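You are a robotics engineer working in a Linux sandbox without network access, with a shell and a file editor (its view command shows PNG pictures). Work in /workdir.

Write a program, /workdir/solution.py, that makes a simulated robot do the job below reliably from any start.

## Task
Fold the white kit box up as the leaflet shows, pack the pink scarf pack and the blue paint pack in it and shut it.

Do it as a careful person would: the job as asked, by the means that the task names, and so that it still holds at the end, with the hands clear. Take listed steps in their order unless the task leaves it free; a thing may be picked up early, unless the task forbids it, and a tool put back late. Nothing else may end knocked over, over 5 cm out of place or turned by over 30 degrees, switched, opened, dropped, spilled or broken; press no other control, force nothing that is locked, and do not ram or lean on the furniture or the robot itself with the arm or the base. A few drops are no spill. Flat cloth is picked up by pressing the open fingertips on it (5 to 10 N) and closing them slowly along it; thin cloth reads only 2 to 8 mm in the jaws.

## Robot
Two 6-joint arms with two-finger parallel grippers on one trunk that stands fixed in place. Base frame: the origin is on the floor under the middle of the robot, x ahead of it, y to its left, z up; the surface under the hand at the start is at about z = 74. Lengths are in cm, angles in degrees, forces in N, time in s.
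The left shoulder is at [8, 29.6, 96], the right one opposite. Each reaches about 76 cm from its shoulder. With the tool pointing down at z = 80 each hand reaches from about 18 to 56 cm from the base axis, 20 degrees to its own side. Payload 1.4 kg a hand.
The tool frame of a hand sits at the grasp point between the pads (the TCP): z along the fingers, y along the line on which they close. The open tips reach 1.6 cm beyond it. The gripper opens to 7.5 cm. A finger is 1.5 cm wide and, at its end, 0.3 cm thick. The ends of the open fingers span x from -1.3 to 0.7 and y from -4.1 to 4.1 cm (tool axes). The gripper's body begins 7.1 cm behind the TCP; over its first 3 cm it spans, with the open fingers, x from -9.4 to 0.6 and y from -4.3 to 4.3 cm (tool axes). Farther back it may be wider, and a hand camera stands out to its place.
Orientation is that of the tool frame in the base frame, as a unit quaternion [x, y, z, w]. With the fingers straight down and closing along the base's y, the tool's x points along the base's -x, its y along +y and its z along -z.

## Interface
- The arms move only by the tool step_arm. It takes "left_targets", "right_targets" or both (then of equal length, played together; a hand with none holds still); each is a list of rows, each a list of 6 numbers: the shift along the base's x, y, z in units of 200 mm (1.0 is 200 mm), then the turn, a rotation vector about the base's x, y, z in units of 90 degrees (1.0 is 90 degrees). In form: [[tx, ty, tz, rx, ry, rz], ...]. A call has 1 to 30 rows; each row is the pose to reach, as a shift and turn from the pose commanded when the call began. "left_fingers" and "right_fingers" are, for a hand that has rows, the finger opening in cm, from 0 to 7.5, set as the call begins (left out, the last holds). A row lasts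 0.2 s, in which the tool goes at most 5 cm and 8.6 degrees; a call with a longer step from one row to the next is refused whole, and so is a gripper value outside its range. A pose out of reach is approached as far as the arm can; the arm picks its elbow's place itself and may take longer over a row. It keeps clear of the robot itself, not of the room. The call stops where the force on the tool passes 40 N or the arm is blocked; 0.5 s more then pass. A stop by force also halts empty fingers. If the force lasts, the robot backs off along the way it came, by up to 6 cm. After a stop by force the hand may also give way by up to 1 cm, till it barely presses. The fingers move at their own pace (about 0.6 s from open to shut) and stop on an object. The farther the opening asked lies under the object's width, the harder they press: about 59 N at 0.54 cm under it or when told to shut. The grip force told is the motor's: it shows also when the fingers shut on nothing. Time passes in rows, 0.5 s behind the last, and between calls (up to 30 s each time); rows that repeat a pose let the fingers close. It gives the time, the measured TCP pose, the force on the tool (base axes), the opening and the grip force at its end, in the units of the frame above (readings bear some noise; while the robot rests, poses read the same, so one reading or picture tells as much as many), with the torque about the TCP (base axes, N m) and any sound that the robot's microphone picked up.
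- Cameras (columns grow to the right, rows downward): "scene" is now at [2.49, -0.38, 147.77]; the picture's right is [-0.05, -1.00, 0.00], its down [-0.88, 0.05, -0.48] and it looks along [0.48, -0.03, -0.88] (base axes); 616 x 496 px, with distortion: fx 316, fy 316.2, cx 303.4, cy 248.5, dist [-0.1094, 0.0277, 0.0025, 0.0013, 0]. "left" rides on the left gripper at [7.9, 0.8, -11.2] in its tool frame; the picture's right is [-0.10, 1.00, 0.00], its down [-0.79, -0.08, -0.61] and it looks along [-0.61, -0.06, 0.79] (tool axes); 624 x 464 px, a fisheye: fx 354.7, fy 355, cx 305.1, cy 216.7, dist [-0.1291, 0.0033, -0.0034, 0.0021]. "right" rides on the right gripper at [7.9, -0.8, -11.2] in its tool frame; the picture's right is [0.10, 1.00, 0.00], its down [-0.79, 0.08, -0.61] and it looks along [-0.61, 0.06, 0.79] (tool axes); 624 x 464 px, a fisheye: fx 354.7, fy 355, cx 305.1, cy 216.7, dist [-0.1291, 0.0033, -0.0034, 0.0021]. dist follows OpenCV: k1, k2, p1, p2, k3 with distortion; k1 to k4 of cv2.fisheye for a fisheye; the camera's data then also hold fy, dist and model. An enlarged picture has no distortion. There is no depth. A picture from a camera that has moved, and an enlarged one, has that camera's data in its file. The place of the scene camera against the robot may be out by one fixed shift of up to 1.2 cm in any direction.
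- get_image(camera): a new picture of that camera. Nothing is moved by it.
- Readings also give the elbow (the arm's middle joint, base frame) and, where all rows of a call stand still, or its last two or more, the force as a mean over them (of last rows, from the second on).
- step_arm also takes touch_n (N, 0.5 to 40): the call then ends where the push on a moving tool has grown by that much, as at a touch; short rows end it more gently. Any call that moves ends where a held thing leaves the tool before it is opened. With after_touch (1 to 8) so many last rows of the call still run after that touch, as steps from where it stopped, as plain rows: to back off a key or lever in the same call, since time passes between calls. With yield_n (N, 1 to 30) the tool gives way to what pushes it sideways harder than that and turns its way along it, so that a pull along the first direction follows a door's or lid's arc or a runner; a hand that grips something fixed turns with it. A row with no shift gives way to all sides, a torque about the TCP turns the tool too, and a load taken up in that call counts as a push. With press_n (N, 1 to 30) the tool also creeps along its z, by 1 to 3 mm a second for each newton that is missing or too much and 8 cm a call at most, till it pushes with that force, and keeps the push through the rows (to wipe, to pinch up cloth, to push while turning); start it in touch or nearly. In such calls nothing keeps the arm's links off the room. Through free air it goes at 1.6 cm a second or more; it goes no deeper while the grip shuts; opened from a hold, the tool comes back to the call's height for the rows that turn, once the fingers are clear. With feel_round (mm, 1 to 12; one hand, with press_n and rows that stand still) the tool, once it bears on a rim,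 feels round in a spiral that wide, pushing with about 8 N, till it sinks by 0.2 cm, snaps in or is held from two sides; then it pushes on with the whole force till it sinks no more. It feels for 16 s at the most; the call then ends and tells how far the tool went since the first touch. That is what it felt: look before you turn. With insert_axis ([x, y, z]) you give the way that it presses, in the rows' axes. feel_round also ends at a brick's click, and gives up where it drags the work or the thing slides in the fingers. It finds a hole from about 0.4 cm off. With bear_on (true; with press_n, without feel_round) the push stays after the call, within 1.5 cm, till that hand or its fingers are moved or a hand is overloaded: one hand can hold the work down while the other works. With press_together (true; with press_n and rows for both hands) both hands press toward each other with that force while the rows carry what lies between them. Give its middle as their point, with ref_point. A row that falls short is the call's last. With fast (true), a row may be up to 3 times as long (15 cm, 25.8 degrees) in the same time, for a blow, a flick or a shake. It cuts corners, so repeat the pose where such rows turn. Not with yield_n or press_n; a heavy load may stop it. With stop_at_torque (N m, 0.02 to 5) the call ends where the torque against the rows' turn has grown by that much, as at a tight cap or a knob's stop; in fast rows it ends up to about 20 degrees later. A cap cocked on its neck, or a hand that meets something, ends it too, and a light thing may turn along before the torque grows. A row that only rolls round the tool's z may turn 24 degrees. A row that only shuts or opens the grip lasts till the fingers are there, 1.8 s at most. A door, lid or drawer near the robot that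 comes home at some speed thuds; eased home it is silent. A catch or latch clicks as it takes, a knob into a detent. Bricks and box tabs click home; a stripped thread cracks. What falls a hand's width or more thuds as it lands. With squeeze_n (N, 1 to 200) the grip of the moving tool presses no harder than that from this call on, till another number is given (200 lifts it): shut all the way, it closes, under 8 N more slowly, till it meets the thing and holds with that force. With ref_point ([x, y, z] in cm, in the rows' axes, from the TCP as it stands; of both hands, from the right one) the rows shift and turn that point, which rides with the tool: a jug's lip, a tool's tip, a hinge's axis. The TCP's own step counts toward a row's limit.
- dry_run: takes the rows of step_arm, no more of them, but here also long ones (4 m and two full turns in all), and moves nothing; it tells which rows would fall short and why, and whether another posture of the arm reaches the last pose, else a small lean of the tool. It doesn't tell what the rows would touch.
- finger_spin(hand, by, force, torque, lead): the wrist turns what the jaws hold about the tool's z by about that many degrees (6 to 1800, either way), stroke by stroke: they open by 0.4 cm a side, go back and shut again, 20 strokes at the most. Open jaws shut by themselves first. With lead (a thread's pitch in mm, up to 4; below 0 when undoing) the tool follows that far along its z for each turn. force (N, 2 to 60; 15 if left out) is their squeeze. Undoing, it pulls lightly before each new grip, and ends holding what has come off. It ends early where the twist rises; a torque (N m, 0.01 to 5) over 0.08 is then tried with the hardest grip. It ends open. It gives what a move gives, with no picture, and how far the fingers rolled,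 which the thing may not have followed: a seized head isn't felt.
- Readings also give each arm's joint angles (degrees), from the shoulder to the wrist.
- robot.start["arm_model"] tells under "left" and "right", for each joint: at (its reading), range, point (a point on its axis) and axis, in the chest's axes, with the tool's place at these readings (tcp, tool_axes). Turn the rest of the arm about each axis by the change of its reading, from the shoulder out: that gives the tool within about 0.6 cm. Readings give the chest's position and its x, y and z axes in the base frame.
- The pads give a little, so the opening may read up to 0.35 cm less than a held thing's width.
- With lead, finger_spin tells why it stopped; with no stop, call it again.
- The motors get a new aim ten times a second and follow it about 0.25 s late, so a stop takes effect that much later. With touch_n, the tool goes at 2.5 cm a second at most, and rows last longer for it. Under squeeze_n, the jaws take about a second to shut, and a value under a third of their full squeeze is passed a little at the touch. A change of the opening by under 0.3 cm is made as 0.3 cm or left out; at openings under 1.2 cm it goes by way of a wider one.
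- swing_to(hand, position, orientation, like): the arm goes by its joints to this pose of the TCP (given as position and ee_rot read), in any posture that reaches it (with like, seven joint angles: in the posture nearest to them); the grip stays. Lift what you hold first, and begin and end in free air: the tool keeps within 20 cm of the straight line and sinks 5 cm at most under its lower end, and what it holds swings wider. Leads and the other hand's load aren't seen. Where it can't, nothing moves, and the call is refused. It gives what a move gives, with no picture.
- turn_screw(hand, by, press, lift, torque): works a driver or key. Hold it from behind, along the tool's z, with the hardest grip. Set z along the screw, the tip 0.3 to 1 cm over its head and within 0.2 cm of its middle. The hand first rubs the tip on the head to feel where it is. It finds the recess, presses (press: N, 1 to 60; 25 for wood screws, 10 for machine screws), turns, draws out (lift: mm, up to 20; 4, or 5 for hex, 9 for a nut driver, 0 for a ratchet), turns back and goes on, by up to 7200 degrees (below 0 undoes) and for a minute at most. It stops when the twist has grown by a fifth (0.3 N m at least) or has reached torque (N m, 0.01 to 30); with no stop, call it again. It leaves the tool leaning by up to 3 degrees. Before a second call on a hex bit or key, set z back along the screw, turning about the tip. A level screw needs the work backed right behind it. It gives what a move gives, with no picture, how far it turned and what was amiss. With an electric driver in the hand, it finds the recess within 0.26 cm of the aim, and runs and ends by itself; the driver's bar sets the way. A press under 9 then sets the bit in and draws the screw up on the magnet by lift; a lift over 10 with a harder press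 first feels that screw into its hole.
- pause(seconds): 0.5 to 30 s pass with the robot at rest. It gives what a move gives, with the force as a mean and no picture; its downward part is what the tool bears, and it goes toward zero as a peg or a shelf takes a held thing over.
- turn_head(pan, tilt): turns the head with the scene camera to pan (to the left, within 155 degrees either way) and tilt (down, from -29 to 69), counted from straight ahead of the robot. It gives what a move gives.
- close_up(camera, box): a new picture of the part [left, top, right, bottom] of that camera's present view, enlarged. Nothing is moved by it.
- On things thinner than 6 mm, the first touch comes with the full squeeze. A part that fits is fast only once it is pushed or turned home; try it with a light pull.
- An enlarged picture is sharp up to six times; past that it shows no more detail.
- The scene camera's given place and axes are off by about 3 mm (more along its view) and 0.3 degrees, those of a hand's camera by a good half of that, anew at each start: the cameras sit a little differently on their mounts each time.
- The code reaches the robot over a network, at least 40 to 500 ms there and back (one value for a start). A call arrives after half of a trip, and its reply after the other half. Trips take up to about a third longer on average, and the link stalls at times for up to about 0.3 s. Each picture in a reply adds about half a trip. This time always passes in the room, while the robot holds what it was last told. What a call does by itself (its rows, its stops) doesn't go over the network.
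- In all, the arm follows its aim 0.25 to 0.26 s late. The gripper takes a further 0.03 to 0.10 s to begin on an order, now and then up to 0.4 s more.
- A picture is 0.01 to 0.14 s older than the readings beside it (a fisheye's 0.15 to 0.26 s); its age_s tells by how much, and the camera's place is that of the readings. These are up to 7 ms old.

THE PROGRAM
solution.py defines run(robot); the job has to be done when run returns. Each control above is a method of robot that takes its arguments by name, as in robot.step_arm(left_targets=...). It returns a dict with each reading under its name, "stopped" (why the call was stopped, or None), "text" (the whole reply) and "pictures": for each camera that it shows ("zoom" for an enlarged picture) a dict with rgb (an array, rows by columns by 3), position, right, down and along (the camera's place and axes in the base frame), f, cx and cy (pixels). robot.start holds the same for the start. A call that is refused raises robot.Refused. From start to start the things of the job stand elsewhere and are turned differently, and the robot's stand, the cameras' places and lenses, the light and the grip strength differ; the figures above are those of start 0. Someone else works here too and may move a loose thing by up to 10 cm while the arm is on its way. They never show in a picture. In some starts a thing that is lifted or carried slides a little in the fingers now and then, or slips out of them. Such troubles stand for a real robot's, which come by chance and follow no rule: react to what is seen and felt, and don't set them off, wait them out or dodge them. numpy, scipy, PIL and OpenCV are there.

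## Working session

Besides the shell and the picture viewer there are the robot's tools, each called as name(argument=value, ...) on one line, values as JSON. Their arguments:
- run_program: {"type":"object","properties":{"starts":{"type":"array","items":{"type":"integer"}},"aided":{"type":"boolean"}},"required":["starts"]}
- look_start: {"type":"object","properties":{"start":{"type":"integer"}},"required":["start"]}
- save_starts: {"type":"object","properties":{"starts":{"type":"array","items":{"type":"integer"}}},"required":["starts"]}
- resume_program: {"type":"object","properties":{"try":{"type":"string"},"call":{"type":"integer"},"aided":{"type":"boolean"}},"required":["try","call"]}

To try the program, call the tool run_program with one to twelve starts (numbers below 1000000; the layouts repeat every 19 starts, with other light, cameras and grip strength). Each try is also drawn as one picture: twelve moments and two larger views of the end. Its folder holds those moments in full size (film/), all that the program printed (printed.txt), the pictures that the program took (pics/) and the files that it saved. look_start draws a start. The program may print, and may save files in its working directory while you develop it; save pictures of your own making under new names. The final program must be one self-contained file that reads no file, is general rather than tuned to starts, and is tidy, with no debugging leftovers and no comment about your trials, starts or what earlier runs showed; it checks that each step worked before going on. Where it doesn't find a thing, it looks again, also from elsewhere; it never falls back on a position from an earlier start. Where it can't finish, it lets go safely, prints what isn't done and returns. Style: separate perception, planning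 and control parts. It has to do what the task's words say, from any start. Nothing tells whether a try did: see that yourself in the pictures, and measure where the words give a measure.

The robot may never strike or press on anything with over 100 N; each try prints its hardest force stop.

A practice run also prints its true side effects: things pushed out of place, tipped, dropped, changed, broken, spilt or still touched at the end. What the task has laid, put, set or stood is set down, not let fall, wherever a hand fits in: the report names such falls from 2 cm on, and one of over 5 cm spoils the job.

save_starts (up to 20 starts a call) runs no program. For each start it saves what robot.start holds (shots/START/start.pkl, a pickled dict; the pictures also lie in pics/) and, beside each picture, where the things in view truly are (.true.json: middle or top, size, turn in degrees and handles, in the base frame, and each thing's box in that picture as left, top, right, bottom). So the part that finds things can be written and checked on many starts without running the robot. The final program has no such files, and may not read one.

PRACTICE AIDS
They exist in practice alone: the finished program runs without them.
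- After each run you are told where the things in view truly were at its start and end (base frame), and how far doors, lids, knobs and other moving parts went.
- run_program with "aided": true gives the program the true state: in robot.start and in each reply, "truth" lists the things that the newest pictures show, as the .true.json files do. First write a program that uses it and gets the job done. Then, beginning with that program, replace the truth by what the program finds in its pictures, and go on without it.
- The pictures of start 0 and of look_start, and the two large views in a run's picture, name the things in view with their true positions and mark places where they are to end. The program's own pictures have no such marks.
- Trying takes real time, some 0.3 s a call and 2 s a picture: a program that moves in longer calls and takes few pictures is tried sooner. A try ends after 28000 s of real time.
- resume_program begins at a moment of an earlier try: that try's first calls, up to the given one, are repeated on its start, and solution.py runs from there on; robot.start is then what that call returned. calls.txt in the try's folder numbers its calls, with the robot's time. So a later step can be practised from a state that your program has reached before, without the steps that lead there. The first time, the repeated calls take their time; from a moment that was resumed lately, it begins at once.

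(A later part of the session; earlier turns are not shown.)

run_program(starts=[32,33,34,35,36,37,42,45], aided=true)

```text
start 32: the program ran to its end; ended at 1370 s after 742 calls; force stops 0; side effects: none; picture: runs/098_start32/film.png
truly, at the start (base frame, cm): white kit box middle [43.2, -8.0, 74.1], turned 135.0 degrees; pink scarf pack middle [57.3, 15.2, 75.0], turned 109.0 degrees; white kit box inside top [43.1, -8.1, 74.3], turned 135.0 degrees; blue paint pack middle [69.4, 18.1, 74.9], turned 127.0 degrees; white kit box back wall middle [35.6, -15.6, 74.1], turned to -0.0 degrees (shut 90.0, open 0.0); white kit box right back ear middle [27.7, -7.7, 74.1], turned to 0.0 degrees (shut 90.0, open 0.0); white kit box lid middle [28.5, -22.9, 74.1], turned to 0.0 degrees (shut 90.0, open 0.0); white kit box right lid wing middle [21.0, -16.0, 74.1], turned to 0.0 degrees (shut 90.0, open 0.0); white kit box right side middle [35.2, -0.1, 74.1], turned to 0.0 degrees (shut 90.0, open 0.0); white kit box left back ear middle [43.7, -23.5, 74.1], turned to 0.0 degrees (shut 90.0, open 0.0); white kit box left lid wing middle [35.5, -30.3, 74.1], turned to 0.0 degrees (shut 90.0, open 0.0); white kit box lid flap middle [21.6, -29.8, 74.1], turned to 0.0 degrees (shut 90.0, open 0.0); white kit box left side middle [51.2, -15.9, 74.1], turned to 0.0 degrees (shut 90.0, open 0.0); white kit box front wall middle [50.7, -0.4, 74.1], turned to -0.0 degrees (shut 90.0, open 0.0); white kit box right front ear middle [42.8, 7.5, 74.1], turned to -0.0 degrees (shut 90.0, open 0.0); kit box leaflet middle [61.2, -26.5, 87.3], turned -134.0 degrees
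truly, at the end (base frame, cm): white kit box middle [36.1, -6.8, 74.1], turned 167.0 degrees; pink scarf pack middle [32.6, -6.4, 75.3], turned 76.0 degrees; white kit box inside top [36.1, -7.0, 74.3], turned 167.0 degrees; blue paint pack middle [39.7, -8.0, 75.2], turned 77.0 degrees; white kit box back wall middle [34.3, -14.8, 76.7], turned to 87.7 degrees (shut 90.0, open 0.0); white kit box right back ear middle [28.7, -13.1, 76.7], turned to 89.5 degrees (shut 90.0, open 0.0); white kit box left back ear middle [40.0, -15.7, 76.7], turned to 89.5 degrees (shut 90.0, open 0.0); white kit box lid middle [36.0, -7.5, 78.9], turned to 94.7 degrees (shut 90.0, open 0.0); kit box leaflet middle [61.2, -26.5, 87.3], turned -134.0 degrees; white kit box right lid wing middle [28.0, -5.4, 77.0], turned to 89.1 degrees (shut 90.0, open 0.0); white kit box left lid wing middle [44.0, -9.1, 77.0], turned to 92.0 degrees (shut 90.0, open 0.0); white kit box right side middle [27.7, -4.8, 76.7], turned to 89.7 degrees (shut 90.0, open 0.0); white kit box left side middle [44.6, -8.8, 76.7], turned to 90.1 degrees (shut 90.0, open 0.0); white kit box right front ear middle [32.3, 2.1, 76.7], turned to 89.6 degrees (shut 90.0, open 0.0); white kit box wall top middle [37.9, 0.9, 79.2], turned to 92.0 degrees (shut 90.0, open 0.0); white kit box front wall middle [38.0, 1.2, 76.7], turned to 89.5 degrees (shut 90.0, open 0.0)
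truly, parts that move: white kit box back wall turns from 90 (shut) to 0 (open) degrees: -0 at the start, -4.6 to 90.5 on the way, 87.7 at the end; white kit box right back ear turns from 90 (shut) to 0 (open) degrees: 0 at the start, -23.4 to 149.1 on the way, 89.5 at the end; white kit box lid turns from 90 (shut) to 0 (open) degrees: 0 at the start, -1 to 94.8 on the way, 94.7 at the end; white kit box right lid wing turns from 90 (shut) to 0 (open) degrees: 0 at the start, 0 to 150.6 on the way, 89.1 at the end; white kit box right side turns from 90 (shut) to 0 (open) degrees: 0 at the start, 0 to 144.6 on the way, 89.7 at the end; white kit box left back ear turns from 90 (shut) to 0 (open) degrees: 0 at the start, -23 to 149.6 on the way, 89.5 at the end; white kit box left lid wing turns from 90 (shut) to 0 (open) degrees: 0 at the start, 0 to 155.5 on the way, 92 at the end; white kit box lid flap turns from 90 (shut) to 0 (open) degrees: 0 at the start, 0 to 120.6 on the way, 85 at the end
88
[691] 790s > raise the lid right e12 c0 flip=1 pitch=0 v=0 | {'flip': 1, 'pitch': 0, 'v': 0} e25 c0
[709] 820s    =: at (36.0 -5.9 76.7) err (-0.4 0.4 -0.3) WT=73/87 BW=18/18 L=-1/-1
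[710] 821s > shut the lid right e27 c0 flip=1 pitch=0 v=0 | {'flip': 1, 'pitch': 0, 'v': 0} e25 c0
   [725] STOP stopped in row 5 (left hand): the held thing left the tool; the comman
   [729] STOP stopped in row 5 (left hand): the held thing left the tool; the comman
[742] 862s    =: at (35.8 -6.4 76.8) err (-0.3 0.4 -0.2) WT=73/92 IW=102/87 BW=87/88 L=90/95 F=88/85
   PRINT The box is folded, packed and shut.

start 33: the program ran to its end; ended at 1409 s after 825 calls; force stops 0; side effects: none; picture: runs/098_start33/film.png
truly, at the start (base frame, cm): white kit box middle [33.3, -6.2, 74.1], turned 134.0 degrees; pink scarf pack middle [64.7, 3.0, 75.0], turned -89.0 degrees; white kit box inside top [33.2, -6.3, 74.3], turned 134.0 degrees; blue paint pack middle [49.1, 15.5, 74.9], turned -66.0 degrees; white kit box back wall middle [25.6, -13.6, 74.1], turned to -0.0 degrees (shut 90.0, open 0.0); white kit box right back ear middle [17.8, -5.6, 74.1], turned to 0.0 degrees (shut 90.0, open 0.0); white kit box right side middle [25.5, 1.9, 74.1], turned to -0.0 degrees (shut 90.0, open 0.0); white kit box lid middle [18.3, -20.7, 74.1], turned to 0.0 degrees (shut 90.0, open 0.0); white kit box left back ear middle [33.4, -21.6, 74.1], turned to 0.0 degrees (shut 90.0, open 0.0); white kit box right lid wing middle [10.9, -13.7, 74.1], turned to 0.0 degrees (shut 90.0, open 0.0); white kit box left side middle [41.1, -14.2, 74.1], turned to 0.0 degrees (shut 90.0, open 0.0); white kit box left lid wing middle [25.1, -28.3, 74.1], turned to 0.0 degrees (shut 90.0, open 0.0); white kit box front wall middle [41.0, 1.3, 74.1], turned to -0.0 degrees (shut 90.0, open 0.0); white kit box right front ear middle [33.2, 9.4, 74.1], turned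 to -0.0 degrees (shut 90.0, open 0.0); white kit box wall top middle [43.0, 3.3, 74.1], turned to -0.0 degrees (shut 90.0, open 0.0); white kit box lid flap middle [11.3, -27.5, 74.1], turned to 0.0 degrees (shut 90.0, open 0.0)
truly, at the end (base frame, cm): white kit box middle [44.2, -2.5, 74.1], turned 156.0 degrees; pink scarf pack middle [47.5, -4.1, 75.3], turned -115.0 degrees; blue paint pack middle [40.9, -1.3, 75.2], turned -114.0 degrees; kit box leaflet middle [52.7, -37.1, 87.3], turned -143.0 degrees; white kit box back wall middle [40.8, -10.0, 76.7], turned to 87.7 degrees (shut 90.0, open 0.0); white kit box left back ear middle [46.3, -12.0, 76.7], turned to 89.6 degrees (shut 90.0, open 0.0); white kit box right back ear middle [35.7, -7.2, 76.7], turned to 89.5 degrees (shut 90.0, open 0.0); white kit box right front ear middle [42.2, 7.1, 76.7], turned to 89.6 degrees (shut 90.0, open 0.0); white kit box wall top middle [47.5, 4.7, 79.3], turned to 84.9 degrees (shut 90.0, open 0.0); white kit box right side middle [36.3, 1.1, 76.7], turned to 89.7 degrees (shut 90.0, open 0.0); white kit box right lid wing middle [36.6, 0.5, 76.9], turned to 91.9 degrees (shut 90.0, open 0.0); white kit box front wall middle [47.6, 5.0, 76.7], turned to 89.5 degrees (shut 90.0, open 0.0); white kit box inner wall middle [47.3, 4.4, 76.8], turned to 94.3 degrees (shut 90.0, open 0.0); white kit box lid middle [43.9, -3.1, 78.9], turned to 94.8 degrees (shut 90.0, open 0.0); white kit box lid flap middle [47.1, 3.9, 76.5], turned to 85.0 degrees (shut 90.0, open 0.0)
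truly, parts that move: white kit box back wall turns from 90 (shut) to 0 (open) degrees: -0 at the start, -6 to 90.5 on the way, 87.7 at the end; white kit box right back ear turns from 90 (shut) to 0 (open) degrees: 0 at the start, -26.7 to 148.1 on the way, 89.5 at the end; white kit box right side turns from 90 (shut) to 0 (open) degrees: -0 at the start, -0 to 145.8 on the way, 89.7 at the end; white kit box lid turns from 90 (shut) to 0 (open) degrees: 0 at the start, -0.5 to 94.8 on the way, 94.8 at the end; white kit box left back ear turns from 90 (shut) to 0 (open) degrees: 0 at the start, -23.4 to 147.8 on the way, 89.6 at the end; white kit box right lid wing turns from 90 (shut) to 0 (open) degrees: 0 at the start, 0 to 155.3 on the way, 91.9 at the end; white kit box left side turns from 90 (shut) to 0 (open) degrees: 0 at the start, 0 to 144.6 on the way, 89.7 at the end; white kit box left lid wing turns from 90 (shut) to 0 (open) degrees: 0 at the start, 0 to 153.1 on the way, 90.8 at the end
pitch': 0, 'v': 4} e18 c2
[789] 904s    =: at (44.0 -2.0 63.1) err (-0.4 0.6 0.1) BW=16/19
[790] 905s > shut the lid right e29 c2 flip=1 pitch=0 v=3 | {'flip': 1, 'pitch': 10, 'v': 0} e27 c7
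   [805] STOP stopped in row 5 (left hand): the held thing left the tool; the comman
   [809] STOP stopped in row 5 (left hand): the held thing left the tool; the comman
   [815] STOP stopped in row 5 (left hand): the held thing left the tool; the comman
[825] 951s    =: at (43.9 -1.9 65.8) err (-0.3 0.6 -0.2) WT=90/85 IW=90/94 BW=98/88 L=79/95 F=76/85 RBE=86/90
   PRINT The box is folded, packed and shut.

start 34: the program ran to its end; ended at 1495 s after 822 calls; force stops 1, the hardest at 40 N; side effects: none; picture: runs/098_start34/film.png
truly, at the start (base frame, cm): white kit box middle [33.1, -10.5, 74.1], turned 149.0 degrees; pink scarf pack middle [52.5, 17.9, 75.0], turned -120.0 degrees; white kit box inside top [33.0, -10.7, 74.3], turned 149.0 degrees; blue paint pack middle [62.3, 0.6, 74.9], turned 29.0 degrees; white kit box back wall middle [27.6, -19.7, 74.1], turned to -0.0 degrees (shut 90.0, open 0.0); white kit box left side middle [42.8, -16.3, 74.1], turned to 0.0 degrees (shut 90.0, open 0.0); white kit box left back ear middle [37.2, -25.4, 74.1], turned to 0.0 degrees (shut 90.0, open 0.0); white kit box lid middle [22.4, -28.5, 74.1], turned to 0.0 degrees (shut 90.0, open 0.0); white kit box front wall middle [38.7, -1.3, 74.1], turned to -0.0 degrees (shut 90.0, open 0.0); white kit box left lid wing middle [30.9, -34.0, 74.1], turned to 0.0 degrees (shut 90.0, open 0.0); white kit box right side middle [23.5, -4.8, 74.1], turned to 0.0 degrees (shut 90.0, open 0.0); white kit box right back ear middle [18.0, -13.9, 74.1], turned to 0.0 degrees (shut 90.0, open 0.0); white kit box left front ear middle [48.3, -7.1, 74.1], turned to -0.0 degrees (shut 90.0, open 0.0); white kit box wall top middle [40.1, 1.1,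 74.1], turned to -0.0 degrees (shut 90.0, open 0.0); kit box leaflet middle [58.8, -29.3, 87.3], turned -128.0 degrees; white kit box right lid wing middle [13.5, -23.5, 74.1], turned to 0.0 degrees (shut 90.0, open 0.0)
truly, at the end (base frame, cm): white kit box middle [42.0, -8.0, 74.1], turned 155.0 degrees; blue paint pack middle [45.0, -10.5, 75.2], turned 65.0 degrees; white kit box back wall middle [38.5, -15.4, 76.7], turned to 87.7 degrees (shut 90.0, open 0.0); white kit box right back ear middle [33.4, -12.6, 76.7], turned to 89.5 degrees (shut 90.0, open 0.0); kit box leaflet middle [58.8, -29.3, 87.3], turned -128.0 degrees; white kit box lid middle [41.7, -8.6, 78.9], turned to 94.7 degrees (shut 90.0, open 0.0); white kit box left lid wing middle [49.3, -11.9, 76.9], turned to 88.4 degrees (shut 90.0, open 0.0); white kit box right lid wing middle [34.4, -4.9, 76.9], turned to 90.9 degrees (shut 90.0, open 0.0); white kit box left side middle [49.8, -11.7, 76.7], turned to 89.7 degrees (shut 90.0, open 0.0); white kit box right side middle [34.2, -4.3, 76.7], turned to 90.1 degrees (shut 90.0, open 0.0); white kit box right front ear middle [40.2, 1.6, 76.7], turned to 89.6 degrees (shut 90.0, open 0.0)
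truly, parts that move: white kit box back wall turns from 90 (shut) to 0 (open) degrees: -0 at the start, -4.3 to 90.5 on the way, 87.7 at the end; white kit box left side turns from 90 (shut) to 0 (open) degrees: 0 at the start, 0 to 144.1 on the way, 89.7 at the end; white kit box left back ear turns from 90 (shut) to 0 (open) degrees: 0 at the start, -21.9 to 149.5 on the way, 89.5 at the end; white kit box lid turns from 90 (shut) to 0 (open) degrees: 0 at the start, -3 to 94.7 on the way, 94.7 at the end; white kit box front wall turns from 90 (shut) to 0 (open) degrees: -0 at the start, -8.2 to 90.6 on the way, 89.4 at the end; white kit box left lid wing turns from 90 (shut) to 0 (open) degrees: 0 at the start, 0 to 149 on the way, 88.4 at the end; white kit box right side turns from 90 (shut) to 0 (open) degrees: 0 at the start, 0 to 143.5 on the way, 90.1 at the end; white kit box right back ear turns from 90 (shut) to 0 (open) degrees: 0 at the start, -20.3 to 148.2 on the way, 89.5 at the end
 
[765] 906s    =: at (45.6 -5.5 28.6) err (-0.3 0.1 -0.4) LW=90/89
[766] 908s > slide the box left e24 c2 to=(42.0 -8.0 64.6) grip=(4.0 8.6 2.9) w=3.5 
[776] 922s    =: at (41.9 -7.4 64.3) err (-0.3 0.2 0.3)
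[777] 923s > raise the lid right e12 c5 flip=1 pitch=10 v=0 | {'flip': 1, 'pitch': 0, 'v': 4} e20 c2
[795] 953s    =: at (41.8 -7.6 64.1) err (-0.3 0.2 0.1) BW=17/19
[796] 955s > shut the lid right e28 c2 flip=1 pitch=0 v=3 | {'flip': 1, 'pitch': 0, 'v': 4} e19 c2
[822] 998s    =: at (41.7 -7.8 64.7) err (-0.3 0.2 -0.3) BW=86/88 L=92/95 F=60/85
   PRINT The box is folded, packed and shut.

start 35: the program ran to its end; ended at 1484 s after 784 calls; force stops 0; side effects: none; picture: runs/098_start35/film.png
truly, at the start (base frame, cm): white kit box middle [40.0, -0.3, 74.1], turned 141.0 degrees; pink scarf pack middle [65.1, -1.8, 75.0], turned 87.0 degrees; white kit box inside top [39.9, -0.4, 74.3], turned 141.0 degrees; blue paint pack middle [65.9, 16.3, 74.9], turned -165.0 degrees; white kit box right front ear middle [38.0, 15.1, 74.1], turned to -0.0 degrees (shut 90.0, open 0.0); white kit box right side middle [31.2, 6.7, 74.1], turned to 0.0 degrees (shut 90.0, open 0.0); white kit box front wall middle [46.7, 8.1, 74.1], turned to -0.0 degrees (shut 90.0, open 0.0); white kit box wall top middle [48.5, 10.3, 74.1], turned to -0.0 degrees (shut 90.0, open 0.0); white kit box inner wall middle [50.3, 12.5, 74.1], turned to -0.0 degrees (shut 90.0, open 0.0); kit box leaflet middle [49.1, -30.0, 87.3], turned -132.0 degrees; white kit box right back ear middle [24.6, -1.6, 74.1], turned to 0.0 degrees (shut 90.0, open 0.0); white kit box lid flap middle [20.8, -24.2, 74.1], turned to 0.0 degrees (shut 90.0, open 0.0); white kit box left lid wing middle [34.6, -23.2, 74.1], turned to 0.0 degrees (shut 90.0, open 0.0); white kit box left front ear middle [55.4, 1.1, 74.1], turned to -0.0 degrees (shut 90.0, open 0.0); white kit box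 back wall middle [33.3, -8.7, 74.1], turned to -0.0 degrees (shut 90.0, open 0.0); desk fan plug middle [25.3, -79.0, 88.0], turned -135.0 degrees
truly, at the end (base frame, cm): white kit box middle [41.2, 6.8, 74.1], turned 163.0 degrees; pink scarf pack middle [37.7, 7.0, 75.3], turned 75.0 degrees; white kit box inside top [41.2, 6.7, 74.3], turned 163.0 degrees; blue paint pack middle [44.9, 5.6, 75.2], turned -108.0 degrees; kit box leaflet middle [49.1, -30.0, 87.3], turned -132.0 degrees; white kit box right front ear middle [38.1, 16.0, 76.7], turned to 89.6 degrees (shut 90.0, open 0.0); white kit box wall top middle [43.5, 14.3, 79.2], turned to 92.2 degrees (shut 90.0, open 0.0); white kit box front wall middle [43.6, 14.7, 76.7], turned to 89.5 degrees (shut 90.0, open 0.0); white kit box inner wall middle [43.4, 14.0, 76.7], turned to 87.0 degrees (shut 90.0, open 0.0); white kit box lid flap middle [43.3, 13.5, 76.9], turned to 86.3 degrees (shut 90.0, open 0.0); white kit box right side middle [32.9, 9.4, 76.7], turned to 89.9 degrees (shut 90.0, open 0.0); white kit box right lid wing middle [33.2, 8.9, 77.1], turned to 89.2 degrees (shut 90.0, open 0.0); white kit box lid middle [41.0, 6.2, 79.1], turned to 93.4 degrees (shut 90.0, open 0.0); desk fan plug middle [25.3, -79.0, 88.0], turned -135.0 degrees; white kit box right back ear middle [33.3, 1.1, 76.7], turned to 89.5 degrees (shut 90.0, open 0.0); white kit box back wall middle [38.8, -1.1, 76.7], turned to 87.6 degrees (shut 90.0, open 0.0)
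truly, parts that move: white kit box right front ear turns from 90 (shut) to 0 (open) degrees: -0 at the start, -29.6 to 148.9 on the way, 89.6 at the end; white kit box right side turns from 90 (shut) to 0 (open) degrees: 0 at the start, 0 to 147.2 on the way, 89.9 at the end; white kit box front wall turns from 90 (shut) to 0 (open) degrees: -0 at the start, -0.3 to 90.5 on the way, 89.5 at the end; white kit box wall top turns from 90 (shut) to 0 (open) degrees: -0 at the start, -0.2 to 98.4 on the way, 92.2 at the end; white kit box inner wall turns from 90 (shut) to 0 (open) degrees: -0 at the start, -0 to 109.2 on the way, 87 at the end; white kit box right back ear turns from 90 (shut) to 0 (open) degrees: 0 at the start, -29.5 to 149.6 on the way, 89.5 at the end; white kit box lid flap turns from 90 (shut) to 0 (open) degrees: 0 at the start, 0 to 120.6 on the way, 86.3 at the end; white kit box left lid wing turns from 90 (shut) to 0 (open) degrees: 0 at the start, 0 to 154.2 on the way, 91.1 at the end
 8.0 72.8) grip=(0.0 8.6 2.9) w=3.5 
[735] 843s    =: at (42.2 8.0 72.6) err (0.8 0.4 0.6)
[736] 844s > raise the lid right e12 c10 flip=1 pitch=20 v=0 | {'flip': 1, 'pitch': 0, 'v': 0} e26 c0
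[754] 873s    =: at (42.1 7.7 72.5) err (0.7 0.4 -0.5) BW=15/18 L=5/-1
[755] 875s > shut the lid right e20 c2 flip=1 pitch=0 v=3 | {'flip': 1, 'pitch': 0, 'v': 2} e23 c1
   [771] STOP stopped in row 5 (left hand): the held thing left the tool; the comman
[784] 917s    =: at (42.0 7.2 73.0) err (0.8 0.4 -0.0) WT=90/92 IW=90/87 BW=98/88 L=79/93 F=98/86 RBE=86/90
   PRINT The box is folded, packed and shut.

start 36: the program ran to its end; ended at 1455 s after 732 calls; force stops 0; side effects: none; picture: runs/098_start36/film.png
truly, at the start (base frame, cm): white kit box middle [40.6, -11.1, 74.1], turned 134.0 degrees; pink scarf pack middle [56.7, 20.4, 75.0], turned -134.0 degrees; white kit box inside top [40.5, -11.2, 74.3], turned 134.0 degrees; blue paint pack middle [67.7, 12.8, 74.9], turned -138.0 degrees; white kit box left lid wing middle [32.4, -33.2, 74.1], turned to 0.0 degrees (shut 90.0, open 0.0); kit box leaflet middle [54.8, -34.8, 87.3], turned -141.0 degrees; desk fan plug middle [28.8, -82.6, 88.0], turned -135.0 degrees; white kit box lid flap middle [18.6, -32.4, 74.1], turned to 0.0 degrees (shut 90.0, open 0.0); white kit box left back ear middle [40.7, -26.6, 74.1], turned to 0.0 degrees (shut 90.0, open 0.0); white kit box lid middle [25.6, -25.6, 74.1], turned to 0.0 degrees (shut 90.0, open 0.0); white kit box back wall middle [32.9, -18.5, 74.1], turned to -0.0 degrees (shut 90.0, open 0.0); white kit box left side middle [48.4, -19.2, 74.1], turned to 0.0 degrees (shut 90.0, open 0.0); white kit box right lid wing middle [18.3, -18.5, 74.1], turned to 0.0 degrees (shut 90.0, open 0.0)
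truly, at the end (base frame, cm): white kit box middle [44.4, -2.1, 74.1], turned 154.0 degrees; pink scarf pack middle [41.1, -0.9, 75.3], turned 66.0 degrees; white kit box inside top [44.3, -2.2, 74.3], turned 154.0 degrees; blue paint pack middle [47.3, -4.5, 75.2], turned -117.0 degrees; kit box leaflet middle [54.8, -34.8, 87.3], turned -141.0 degrees; white kit box back wall middle [40.8, -9.5, 76.7], turned to 87.7 degrees (shut 90.0, open 0.0); white kit box right back ear middle [35.8, -6.6, 76.7], turned to 89.5 degrees (shut 90.0, open 0.0); white kit box right front ear middle [42.7, 7.5, 76.7], turned to 89.6 degrees (shut 90.0, open 0.0); white kit box lid middle [44.1, -2.7, 79.0], turned to 94.5 degrees (shut 90.0, open 0.0); white kit box wall top middle [47.8, 5.0, 79.3], turned to 85.8 degrees (shut 90.0, open 0.0); white kit box right side middle [36.6, 1.7, 76.7], turned to 89.8 degrees (shut 90.0, open 0.0); white kit box right lid wing middle [36.9, 1.1, 77.0], turned to 91.8 degrees (shut 90.0, open 0.0); white kit box front wall middle [48.0, 5.3, 76.7], turned to 89.5 degrees (shut 90.0, open 0.0); white kit box inner wall middle [47.7, 4.6, 76.8], turned to 93.4 degrees (shut 90.0, open 0.0); white kit box lid flap middle [47.5, 4.2, 76.6], turned to 85.3 degrees (shut 90.0, open 0.0); white kit box left lid wing middle [51.6, -6.1, 77.0], turned to 88.0 degrees (shut 90.0, open 0.0)
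truly, parts that move: white kit box left lid wing turns from 90 (shut) to 0 (open) degrees: 0 at the start, 0 to 150.5 on the way, 88 at the end; white kit box lid flap turns from 90 (shut) to 0 (open) degrees: 0 at the start, 0 to 117.2 on the way, 85.3 at the end; white kit box left back ear turns from 90 (shut) to 0 (open) degrees: 0 at the start, -17.6 to 149.7 on the way, 89.5 at the end; white kit box lid turns from 90 (shut) to 0 (open) degrees: 0 at the start, -0.5 to 94.7 on the way, 94.5 at the end; white kit box back wall turns from 90 (shut) to 0 (open) degrees: -0 at the start, -6.3 to 90.5 on the way, 87.7 at the end; white kit box left side turns from 90 (shut) to 0 (open) degrees: 0 at the start, 0 to 141.8 on the way, 89.1 at the end; white kit box right lid wing turns from 90 (shut) to 0 (open) degrees: 0 at the start, 0 to 155.2 on the way, 91.8 at the end; white kit box right front ear turns from 90 (shut) to 0 (open) degrees: -0 at the start, -26.8 to 149.3 on the way, 89.6 at the end
0.3 -0.2 -0.1)
[681] 817s > raise the lid right e11 c5 flip=1 pitch=10 v=0 | {'flip': 1, 'pitch': 0, 'v': 4} e14 c2
[699] 847s    =: at (44.2 -2.2 64.0) err (-0.3 -0.2 -0.0) BW=16/20
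[700] 848s > shut the lid right e27 c2 flip=1 pitch=0 v=3 | {'flip': 1, 'pitch': 10, 'v': 0} e23 c7
   [715] STOP stopped in row 4 (left hand): the held thing left the tool; the comman
   [719] STOP stopped in row 5 (left hand): the held thing left the tool; the comman
[732] 896s    =: at (44.1 -2.4 63.9) err (-0.3 -0.3 -0.1) BW=99/88 L=78/94 F=74/85 RBE=86/90 LBE=86/90
   PRINT The box is folded, packed and shut.

start 37: the program ran to its end; ended at 1531 s after 808 calls; force stops 1, the hardest at 40 N; side effects: none; picture: runs/098_start37/film.png
truly, at the start (base frame, cm): white kit box middle [36.9, -14.7, 74.1], turned 117.0 degrees; pink scarf pack middle [48.3, 10.6, 75.0], turned 59.0 degrees; white kit box inside top [36.7, -14.8, 74.3], turned 117.0 degrees; blue paint pack middle [69.1, 6.1, 74.9], turned 4.0 degrees; white kit box back wall middle [27.3, -19.6, 74.1], turned to -0.0 degrees (shut 90.0, open 0.0); white kit box left back ear middle [32.4, -29.5, 74.1], turned to 0.0 degrees (shut 90.0, open 0.0); white kit box left side middle [41.9, -24.7, 74.1], turned to 0.0 degrees (shut 90.0, open 0.0); white kit box lid middle [18.2, -24.2, 74.1], turned to 0.0 degrees (shut 90.0, open 0.0); white kit box right back ear middle [22.3, -9.6, 74.1], turned to 0.0 degrees (shut 90.0, open 0.0); white kit box right side middle [31.8, -4.7, 74.1], turned to 0.0 degrees (shut 90.0, open 0.0); white kit box front wall middle [46.4, -9.8, 74.1], turned to -0.0 degrees (shut 90.0, open 0.0); white kit box left lid wing middle [22.5, -33.4, 74.1], turned to 0.0 degrees (shut 90.0, open 0.0); white kit box left front ear middle [51.5, -19.8, 74.1], turned to -0.0 degrees (shut 90.0, open 0.0); kit box leaflet middle [54.1, -36.0,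 87.3], turned -138.0 degrees; white kit box wall top middle [49.0, -8.5, 74.1], turned to -0.0 degrees (shut 90.0, open 0.0); white kit box right lid wing middle [13.3, -15.3, 74.1], turned to 0.0 degrees (shut 90.0, open 0.0)
truly, at the end (base frame, cm): white kit box middle [42.4, -2.6, 74.1], turned 159.0 degrees; pink scarf pack middle [45.8, -4.9, 75.3], turned -109.0 degrees; white kit box inside top [42.4, -2.7, 74.3], turned 159.0 degrees; blue paint pack middle [38.6, -2.4, 75.2], turned -108.0 degrees; kit box leaflet middle [54.6, -37.0, 87.3], turned -140.0 degrees; white kit box back wall middle [39.4, -10.3, 76.7], turned to 87.7 degrees (shut 90.0, open 0.0); white kit box right back ear middle [34.2, -7.8, 76.7], turned to 89.5 degrees (shut 90.0, open 0.0); white kit box right front ear middle [39.9, 6.8, 76.7], turned to 89.6 degrees (shut 90.0, open 0.0); white kit box wall top middle [45.3, 4.8, 79.2], turned to 90.6 degrees (shut 90.0, open 0.0); white kit box lid middle [42.2, -3.2, 78.9], turned to 94.8 degrees (shut 90.0, open 0.0); white kit box front wall middle [45.4, 5.1, 76.7], turned to 89.4 degrees (shut 90.0, open 0.0); white kit box inner wall middle [45.1, 4.4, 76.7], turned to 88.6 degrees (shut 90.0, open 0.0); white kit box right side middle [34.3, 0.6, 76.7], turned to 89.7 degrees (shut 90.0, open 0.0); white kit box lid flap middle [44.9, 4.0, 76.5], turned to 85.0 degrees (shut 90.0, open 0.0); white kit box right lid wing middle [34.7, -0.1, 76.9], turned to 91.6 degrees (shut 90.0, open 0.0); white kit box left lid wing middle [49.9, -6.0, 76.9], turned to 91.0 degrees (shut 90.0, open 0.0)
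truly, parts that move: white kit box back wall turns from 90 (shut) to 0 (open) degrees: -0 at the start, -11.4 to 90.5 on the way, 87.7 at the end; white kit box left back ear turns from 90 (shut) to 0 (open) degrees: 0 at the start, -17.2 to 147.1 on the way, 89.5 at the end; white kit box left side turns from 90 (shut) to 0 (open) degrees: 0 at the start, 0 to 141.5 on the way, 90.7 at the end; white kit box lid turns from 90 (shut) to 0 (open) degrees: 0 at the start, -1.3 to 94.8 on the way, 94.8 at the end; white kit box right back ear turns from 90 (shut) to 0 (open) degrees: 0 at the start, -27.9 to 148 on the way, 89.5 at the end; white kit box right side turns from 90 (shut) to 0 (open) degrees: 0 at the start, 0 to 146.8 on the way, 89.7 at the end; white kit box front wall turns from 90 (shut) to 0 (open) degrees: -0 at the start, -11.9 to 90.6 on the way, 89.4 at the end; white kit box left lid wing turns from 90 (shut) to 0 (open) degrees: 0 at the start, 0 to 153.4 on the way, 91 at the end
.0 -2.0 69.0) grip=(0.0 8.7 2.9) w=3.5 
[759] 909s    =: at (42.3 -2.0 69.1) err (-0.3 0.0 0.1) WT=69/89
[760] 910s > raise the lid right e12 c5 flip=1 pitch=10 v=0 | {'flip': 1, 'pitch': 0, 'v': 4} e21 c2
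[778] 942s    =: at (42.1 -2.3 68.9) err (-0.4 0.0 -0.1) WT=69/88 BW=17/19
[779] 943s > shut the lid right e29 c2 flip=1 pitch=0 v=3 | {'flip': 1, 'pitch': 0, 'v': 4} e20 c2
   [795] STOP stopped in row 4 (left hand): the held thing left the tool; the comman
[808] 987s    =: at (42.0 -2.6 68.8) err (-0.4 0.0 -0.2) WT=69/91 BW=86/88 L=91/95 F=88/85
   PRINT The box is folded, packed and shut.

start 42: the program ran to its end; ended at 1364 s after 767 calls; force stops 0; side effects: none; picture: runs/098_start42/film.png
truly, at the start (base frame, cm): white kit box middle [38.9, -6.0, 74.1], turned 109.0 degrees; pink scarf pack middle [56.4, 13.8, 75.0], turned -49.0 degrees; white kit box inside top [38.8, -6.0, 74.3], turned 109.0 degrees; blue paint pack middle [70.2, 9.5, 74.9], turned 57.0 degrees; white kit box back wall middle [28.8, -9.5, 74.1], turned to -0.0 degrees (shut 90.0, open 0.0); white kit box left back ear middle [32.5, -20.0, 74.1], turned to 0.0 degrees (shut 90.0, open 0.0); white kit box lid middle [19.2, -12.8, 74.1], turned to -0.0 degrees (shut 90.0, open 0.0); white kit box left lid wing middle [22.2, -22.5, 74.1], turned to 0.0 degrees (shut 90.0, open 0.0); white kit box right front ear middle [45.4, 8.2, 74.1], turned to -0.0 degrees (shut 90.0, open 0.0); white kit box left side middle [42.6, -16.6, 74.1], turned to -0.0 degrees (shut 90.0, open 0.0); white kit box right side middle [35.2, 4.6, 74.1], turned to 0.0 degrees (shut 90.0, open 0.0); white kit box right back ear middle [25.2, 1.1, 74.1], turned to 0.0 degrees (shut 90.0, open 0.0); white kit box right lid wing middle [15.5, -3.3, 74.1], turned to 0.0 degrees (shut 90.0, open 0.0); white kit box front wall middle [49.1, -2.4, 74.1], turned to -0.0 degrees (shut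 90.0, open 0.0); white kit box left front ear middle [52.7, -13.0, 74.1], turned to -0.0 degrees (shut 90.0, open 0.0); kit box leaflet middle [47.5, -39.6, 87.3], turned -144.0 degrees
truly, at the end (base frame, cm): white kit box middle [45.6, 0.6, 74.1], turned 156.0 degrees; white kit box inside top [45.6, 0.5, 74.3], turned 156.0 degrees; blue paint pack middle [49.0, -1.3, 75.2], turned -113.0 degrees; kit box leaflet middle [47.5, -39.6, 87.3], turned -144.0 degrees; white kit box right front ear middle [43.6, 10.1, 76.7], turned to 89.6 degrees (shut 90.0, open 0.0); white kit box right side middle [37.8, 4.2, 76.7], turned to 90.1 degrees (shut 90.0, open 0.0); white kit box wall top middle [48.9, 7.8, 79.3], turned to 87.5 degrees (shut 90.0, open 0.0); white kit box back wall middle [42.3, -6.9, 76.7], turned to 87.7 degrees (shut 90.0, open 0.0); white kit box right lid wing middle [38.1, 3.5, 77.0], turned to 92.9 degrees (shut 90.0, open 0.0); white kit box right back ear middle [37.1, -4.1, 76.7], turned to 89.5 degrees (shut 90.0, open 0.0); white kit box front wall middle [49.0, 8.1, 76.7], turned to 89.4 degrees (shut 90.0, open 0.0); white kit box inner wall middle [48.7, 7.5, 76.8], turned to 91.6 degrees (shut 90.0, open 0.0); white kit box lid flap middle [48.5, 7.0, 76.5], turned to 85.1 degrees (shut 90.0, open 0.0)
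truly, parts that move: white kit box back wall turns from 90 (shut) to 0 (open) degrees: -0 at the start, -11 to 90.5 on the way, 87.7 at the end; white kit box left back ear turns from 90 (shut) to 0 (open) degrees: 0 at the start, -21.3 to 144.7 on the way, 89.5 at the end; white kit box lid turns from 90 (shut) to 0 (open) degrees: -0 at the start, -1.2 to 94.6 on the way, 94.6 at the end; white kit box left lid wing turns from 90 (shut) to 0 (open) degrees: 0 at the start, 0 to 154.1 on the way, 91.5 at the end; white kit box right front ear turns from 90 (shut) to 0 (open) degrees: -0 at the start, -25.2 to 150 on the way, 89.6 at the end; white kit box left side turns from 90 (shut) to 0 (open) degrees: -0 at the start, -0 to 143.8 on the way, 89.7 at the end; white kit box right side turns from 90 (shut) to 0 (open) degrees: 0 at the start, 0 to 145.3 on the way, 90.1 at the end; white kit box right back ear turns from 90 (shut) to 0 (open) degrees: 0 at the start, -25.2 to 149.4 on the way, 89.5 at the end
)
[716] 838s > raise the lid right e13 c10 flip=1 pitch=20 v=0 | {'flip': 1, 'pitch': 10, 'v': 2} e28 c8
[734] 868s    =: at (45.9 1.6 64.1) err (0.1 0.8 0.1) BW=17/19
[735] 870s > shut the lid right e29 c2 flip=1 pitch=0 v=3 | {'flip': 1, 'pitch': 10, 'v': 4} e25 c9
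   [750] STOP stopped in row 5 (left hand): the held thing left the tool; the comman
   [754] STOP stopped in row 4 (left hand): the held thing left the tool; the comman
[767] 913s    =: at (45.8 1.4 66.1) err (0.2 0.8 0.1) WT=90/88 IW=90/92 BW=98/88 L=79/95 F=102/85 RBE=86/90 LBE=87/90
   PRINT The box is folded, packed and shut.

start 45: the program ran to its end; ended at 1268 s after 680 calls; force stops 1, the hardest at 40 N; side effects: none; picture: runs/098_start45/film.png
truly, at the start (base frame, cm): white kit box middle [36.0, -9.8, 74.1], turned 112.0 degrees; pink scarf pack middle [51.8, 14.3, 75.0], turned 13.0 degrees; white kit box inside top [35.9, -9.9, 74.3], turned 112.0 degrees; blue paint pack middle [72.9, 7.3, 74.9], turned -24.0 degrees; white kit box right front ear middle [41.8, 4.6, 74.1], turned to -0.0 degrees (shut 90.0, open 0.0); white kit box back wall middle [26.1, -13.9, 74.1], turned to -0.0 degrees (shut 90.0, open 0.0); white kit box right back ear middle [21.9, -3.5, 74.1], turned to 0.0 degrees (shut 90.0, open 0.0); white kit box right side middle [31.8, 0.6, 74.1], turned to 0.0 degrees (shut 90.0, open 0.0); white kit box lid middle [16.6, -17.7, 74.1], turned to 0.0 degrees (shut 90.0, open 0.0); white kit box right lid wing middle [12.5, -8.4, 74.1], turned to 0.0 degrees (shut 90.0, open 0.0); white kit box left back ear middle [30.4, -24.2, 74.1], turned to 0.0 degrees (shut 90.0, open 0.0); white kit box left side middle [40.3, -20.2, 74.1], turned to -0.0 degrees (shut 90.0, open 0.0); white kit box left lid wing middle [20.2, -27.3, 74.1], turned to 0.0 degrees (shut 90.0, open 0.0); white kit box front wall middle [46.0, -5.8, 74.1], turned to -0.0 degrees (shut 90.0, open 0.0); white kit box wall top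 middle [48.6, -4.7, 74.1], turned to -0.0 degrees (shut 90.0, open 0.0); white kit box inner wall middle [51.3, -3.6, 74.1], turned to -0.0 degrees (shut 90.0, open 0.0)
truly, at the end (base frame, cm): white kit box middle [30.7, -9.8, 74.1], turned 162.0 degrees; pink scarf pack middle [51.8, 14.3, 75.0], turned 13.0 degrees; white kit box inside top [30.7, -10.0, 74.3], turned 162.0 degrees; blue paint pack middle [72.9, 7.3, 74.9], turned -24.0 degrees; white kit box lid flap middle [21.2, -39.0, 74.2], turned to 0.0 degrees (shut 90.0, open 0.0); white kit box left lid wing middle [33.8, -33.2, 74.2], turned to 0.2 degrees (shut 90.0, open 0.0); white kit box lid middle [24.2, -29.7, 74.2], turned to -0.0 degrees (shut 90.0, open 0.0); white kit box left back ear middle [34.0, -19.4, 77.0], turned to 85.6 degrees (shut 90.0, open 0.0); white kit box right lid wing middle [14.5, -26.9, 74.2], turned to 0.8 degrees (shut 90.0, open 0.0); white kit box back wall middle [27.4, -20.0, 74.2], turned to 0.0 degrees (shut 90.0, open 0.0); white kit box right back ear middle [22.1, -15.4, 77.3], turned to 86.8 degrees (shut 90.0, open 0.0); white kit box left side middle [39.2, -12.6, 76.7], turned to 83.6 degrees (shut 90.0, open 0.0); kit box leaflet middle [60.0, -30.3, 87.3], turned -129.0 degrees; white kit box right side middle [21.9, -7.0, 76.6], turned to 76.2 degrees (shut 90.0, open 0.0); white kit box inner wall middle [34.8, 2.5, 78.1], turned to 72.3 degrees (shut 90.0, open 0.0); white kit box left front ear middle [39.0, -3.9, 77.0], turned to 82.3 degrees (shut 90.0, open 0.0)
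truly, parts that move: white kit box right front ear turns from 90 (shut) to 0 (open) degrees: -0 at the start, -25 to 149.7 on the way, 60.3 at the end; white kit box back wall turns from 90 (shut) to 0 (open) degrees: -0 at the start, -3.6 to 1.8 on the way, 0 at the end; white kit box right back ear turns from 90 (shut) to 0 (open) degrees: 0 at the start, -25 to 148.1 on the way, 86.8 at the end; white kit box right side turns from 90 (shut) to 0 (open) degrees: 0 at the start, 0 to 145.2 on the way, 76.2 at the end; white kit box lid turns from 90 (shut) to 0 (open) degrees: 0 at the start, -0.5 to 2.8 on the way, -0 at the end; white kit box right lid wing turns from 90 (shut) to 0 (open) degrees: 0 at the start, 0 to 1.4 on the way, 0.8 at the end; white kit box left back ear turns from 90 (shut) to 0 (open) degrees: 0 at the start, -13.8 to 146.2 on the way, 85.6 at the end; white kit box left side turns from 90 (shut) to 0 (open) degrees: -0 at the start, -0 to 141.3 on the way, 83.6 at the end
 cm; looking again
[654] 806s    =: at (30.3 -9.4 71.8) err (-0.4 0.4 -0.2) FW=12/13 WT=56/23 IW=37/67 RFE=75/72 RBE=85/87 LFE=85/82
[655] 808s > roll the front wall over left e28 c12 flip=1 pitch=15 at=(13.3 1.8) | hold (-2 2) e15 c6
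   PRINT roll the front wall over: the left fingers read 0.20 cm; looking again
[679] 840s    =: at (30.3 -9.4 71.9) err (-0.4 0.4 -0.1) IW=39/72 RS=76/76 RFE=63/60
   PRINT Stopped: could not roll the front wall over. Not done: roll the front wall over, press the front wall's tabs home, pack the pink scarf pack, pack the blue paint pack, lift the flap, fold the
```

```bash
cd /workdir; python3 tools/lb.py 098; python3 tools/lg.py 098_start45 | tail -16 | cut -c1-330
```

```text
098_start32 => @(43 -8 45) lRS lRS9 [98 lRS30 !STOP[106] the held thing left t] RS^ cRS slide@(38 -2 45) lLS18 [173 lLS39 !STOP[181] the held thing left t] LS^ cLS RBE cRBE LBE cLBE [294 lwalltop14 WT=25/14] RFE cRFE LFE cLFE [376 slide@(34 -4 59) WT=25/14] [388 raisefront FW=37/51 WT=53/44 IW=21/6] rollfrontover pressfront packpink    MOVED pink (57 15) (31 -2) (31 -3) drawbluenearer packblue    MOVED blue (50 15) (38 -6) (38 -6) lflap6 lflap29 flap^ slide@(45 -2 43) lRW21 lRW40 RW^ cRW lLW10 lLW32 LW^ cLW slide@(36 -6 77) raiselid [710 shutlid !STOP[725] the held thing left t !STOP[729] the held thing left t !! The box is folded, packed and shut.]
098_start33 => @(33 -6 44) lLS3 lLS10 lLS29 LS^ [127 cLS !STOP[138] the held thing left t] cLS slide@(36 -8 58) lRS10 slide@(38 -10 35) lRS14 lRS30 RS^ [252 cRS RFE=-2/-10] RBE cRBE LBE cLBE lwalltop6 [355 lwalltop20 !STOP[363] the held thing left t WT=30/20] RFE cRFE slide@(30 -10 58) LFE cLFE [452 raisefront FW=42/50 IW=12/2] rollfrontover pressfront drawpinknearer packpink    MOVED pink (51 -4) (34 -12) (34 -12) packblue    MOVED blue (49 16) (27 -8) (27 -9) slide@(44 -2 58) lflap6 lflap31 flap^ lRW lRW22 RW^ cRW slide@(46 -0 46) lLW4 lLW18 [720 LW^ !STOP[727] the held thing left t] cLW slide@(44 -2 63) raiselid [790 shutlid !STOP[805] the held thing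 left t !STOP[809] the held thing left t !STOP[815] the held thing left t !! The box is folded, packed and shut. BW=98/88 L=79/95 F=76/85]
098_start34 => @(33 -10 59) lLS7 lLS25 LS^ cLS slide@(36 -10 65) lRS11 lRS29 RS^ cRS RBE cRBE LBE cLBE [279 lwalltop1 !STOP[285] the force on the tool] lwalltop14 RFE cRFE LFE cLFE raisefront rollfrontover pressfront packpink    MOVED pink (52 18) (34 -9) (34 -9) drawbluenearer packblue    MOVED blue (47 4) (41 -13) (40 -13) lflap13 [503 flap^ !! the right fingers read 0.00 cm] [520 lflap33 !STOP[528] the held thing left t] flap^ slide@(46 -6 32) lRW lRW lRW13 lRW32 RW^ cRW [666 lLW10 LW=20/10] [681 LW^ !! the right fingers read 0.07 cm] [695 lLW32 LW=21/32] lLW32 LW^ cLW slide@(42 -7 64) raiselid [796 shutlid !! The box is folded, packed and shut. F=60/85]
098_start35 => @(41 0 51) lRS9 [87 lRS28 !STOP[96] the held thing left t] [104 RS^ !STOP[112] the held thing left t] cRS slide@(40 2 57) lLS23 [167 LS^ !STOP[174] the held thing left t] cLS RBE cRBE LBE cLBE lwalltop16 RFE cRFE LFE cLFE raisefront rollfrontover pressfront drawpinknearer packpink    MOVED pink (53 13) (37 3) (36 3) drawbluenearer packblue    MOVED blue (52 22) (44 -1) (42 -1) [487 lflap0 !reach !! out of reach F=10/0] [498 lflap0 F=11/0] [511 lflap3 F=19/3] [524 flap^ !! the right fingers read 0.00 cm] lflap25 flap^ slide@(48 4 45) lRW8 lRW14 lRW32 RW^ cRW slide@(48 8 40) [662 lLW8 LW=16/8] [675 lLW30 LW=21/30] LW^ cLW slide@(42 8 73) raiselid [755 shutlid !STOP[771] the held thing left t !! The box is folded, packed and shut. BW=98/88 L=79/93 F=98/86]
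098_start36 => @(40 -11 44) lRS8 [84 lRS30 !STOP[92] the held thing left t] RS^ cRS slide@(38 -4 54) lLS20 [160 LS^ !STOP[167] the held thing left t] cLS RBE cRBE LBE cLBE [266 lwalltop15 !STOP[274] the held thing left t] RFE cRFE LFE [335 cLFE !STOP[340] the arm was blocked (] cLFE raisefront rollfrontover pressfront packpink    MOVED pink (56 20) (35 -3) (35 -2) drawbluenearer packblue    MOVED blue (50 12) (41 -7) (41 -7) lflap3 lflap0 [501 lflap10 F=18/10] flap^ slide@(46 -4 41) lRW22 RW^ cRW lLW lLW6 lLW24 LW^ cLW slide@(44 -2 64) raiselid [700 shutlid !STOP[715] the held thing left t !STOP[719] the held thing left t !! The box is folded, packed and shut. BW=99/88 L=78/94 F=74/85]
098_start37 => @(36 -14 27) lRS6 lRS29 RS^ cRS lLS23 LS^ cLS RBE cRBE LBE cLBE lwalltop1 [263 lwalltop19 !STOP[270] the arm was blocked ( WT=27/19] [278 RFE !STOP[288] the held thing left t] cRFE slide@(30 -10 62) [333 LFE !STOP[342] the held thing left t] LFE [376 cLFE !! a pose is out of reach] slide@(30 -10 64) [405 raisefront !STOP[414] the force on the tool] raisefront rollfrontover pressfront packpink    MOVED pink (48 11) (33 -12) (34 -12) drawbluenearer [524 packblue !! the left fingers read 0.00 cm]    MOVED blue (49 13) (49 10) (49 10) packblue    MOVED blue (49 10) (27 -9) (27 -9) slide@(44 -4 58) lflap11 lflap35 flap^ lRW8 lRW27 [634 RW^ !STOP[641] the held thing left t] cRW lLW5 slide@(46 -2 47) lLW23 LW^ cLW slide@(42 -2 69) raiselid [779 shutlid !STOP[795] the held thing left t !! The box is folded, packed and shut.]
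098_start42 => @(39 -5 19) lRS8 lRS10 lRS29 [113 RS^ !STOP[121] the held thing left t] cRS lLS5 lLS26 LS^ cLS RBE cRBE [247 lwalltop8 !STOP[254] the arm was blocked (] [262 lwalltop13 !STOP[269] the arm was blocked ( WT=21/13] RFE cRFE LFE cLFE slide@(32 -6 60) LBE cLBE raisefront rollfrontover pressfront packpink    MOVED pink (56 15) (29 -4) (28 -5) drawbluenearer packblue    MOVED blue (54 17) (35 -8) (35 -9) slide@(46 -2 52) lflap11 [533 lflap29 !STOP[541] the held thing left t] flap^ lRW lRW12 lRW35 RW^ cRW slide@(48 -0 42) lLW22 [664 LW^ !STOP[671] the held thing left t] cLW slide@(46 2 64) raiselid [735 shutlid !STOP[750] the held thing left t !STOP[754] the held thing left t !! The box is folded, packed and shut. BW=98/88 L=79/95 F=102/85]
098_start45 => @(36 -10 22) lRS lRS6 lRS16 [110 RS^ !STOP[117] the held thing left t] cRS lLS lLS12 lLS31 LS^ [202 cLS !STOP[214] the held thing left t] lwalltop12 RFE cRFE LFE cLFE LBE cLBE slide@(36 -8 67) RBE cRBE slide@(32 -8 66) raisefront [421 rollfrontover !STOP[433] the force on the tool WT=46/56 IW=4/34] [446 rollfrontover !! the left fingers read 0.24 cm] [471 rollfrontover !! the left fingers read 0.24 cm] [496 rollfrontover !! the left fingers read 0.00 cm RFE=64/84] slide@(30 -10 72) [533 rollfrontover WT=57/25 IW=39/65] [562 rollfrontover WT=59/20] [597 rollfrontover !STOP[609] the held thing left t WT=44/21] [630 rollfrontover !! the left fingers read 0.20 cm WT=56/23 IW=37/67] [655 rollfrontover !! the left fingers read 0.20 cm !! could not roll the front wall over. Not done: ro IW=39/72]
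326 crease L back ear R e28 c6 f1 p0 l20 | hold (12 6) e17 c3 => IW=-5/-0 LBE=87
344 slide box R e30 c0 to=(36.0 -8.0 67.5) grip=(0.0 8.8 2.9) w=3.5 => @(36 -8 67)
355 R back ear in R e19 c15 f1 p-15 l40 | hold (12 6) e19 c2 => RBE=61
372 crease R back ear R e30 c0 f1 p0 l0 | hold (12 -6) e17 c2 => RBE=88
389 slide box R e30 c0 to=(32.0 -8.0 66.5) grip=(0.0 8.8 2.9) w=3.5 => @(32 -8 66)
400 raise front wall L e20 c4 f1 p5 | hold (-4 2) e18 c10 => FW=45/49 WT=52/48 IW=8/2
421 roll front wall over L e20 c0 f1 p0 | hold (-2 2) e18 c6 !STOP[433] the force on the tool passed it !! stopped in row 1 (right hand): the force on the tool passed its limit => FW=52 WT=46/56 IW=4/34 LFE=92/86
446 roll front wall over L e20 c6 f1 p0 | hold (-2 2) e18 c6 !! the left fingers read 0.24 cm => FW=20/16 WT=56 IW=26 LFE=82
471 roll front wall over L e30 c12 f1 p15 | hold (-2 2) e18 c6 !! the left fingers read 0.24 cm => FW=14 IW=29/25 RS=80 RFE=63
496 roll front wall over L e30 c18 f1 p15 | hold (-2 2) e18 c6 !! the left fingers read 0.00 cm => FW=46 IW=35/32 RS=87 RFE=64/84 LFE=86
520 slide box R e26 c0 to=(30.0 -10.0 72.2) grip=(0.0 -8.9 2.9) w=3.5 => @(30 -10 72)
533 roll front wall over L e22 c0 f1 p0 | hold (-2 2) e15 c6 => FW=48/51 WT=57/25 IW=39/65 RFE=92/85 LFE=91/86
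562 roll front wall over L e22 c0 f1 p0 | hold (-2 2) e15 c6 => WT=59/20
597 roll front wall over L e22 c0 f1 p0 | hold (-2 2) e16 c6 !STOP[609] the held thing left the tool; t => WT=44/21 LBE=86
630 roll front wall over L e22 c6 f1 p0 | hold (-2 2) e16 c6 !! the left fingers read 0.20 cm => FW=13 WT=56/23 IW=37/67 RFE=75/72 RBE=87 LFE=85/82
655 roll front wall over L e28 c12 f1 p15 | hold (-2 2) e15 c6 !! the left fingers read 0.20 cm => IW=39/72 RS=76 RFE=63/60 !! could not roll the front wall over. Not done: roll the front wall ove
```

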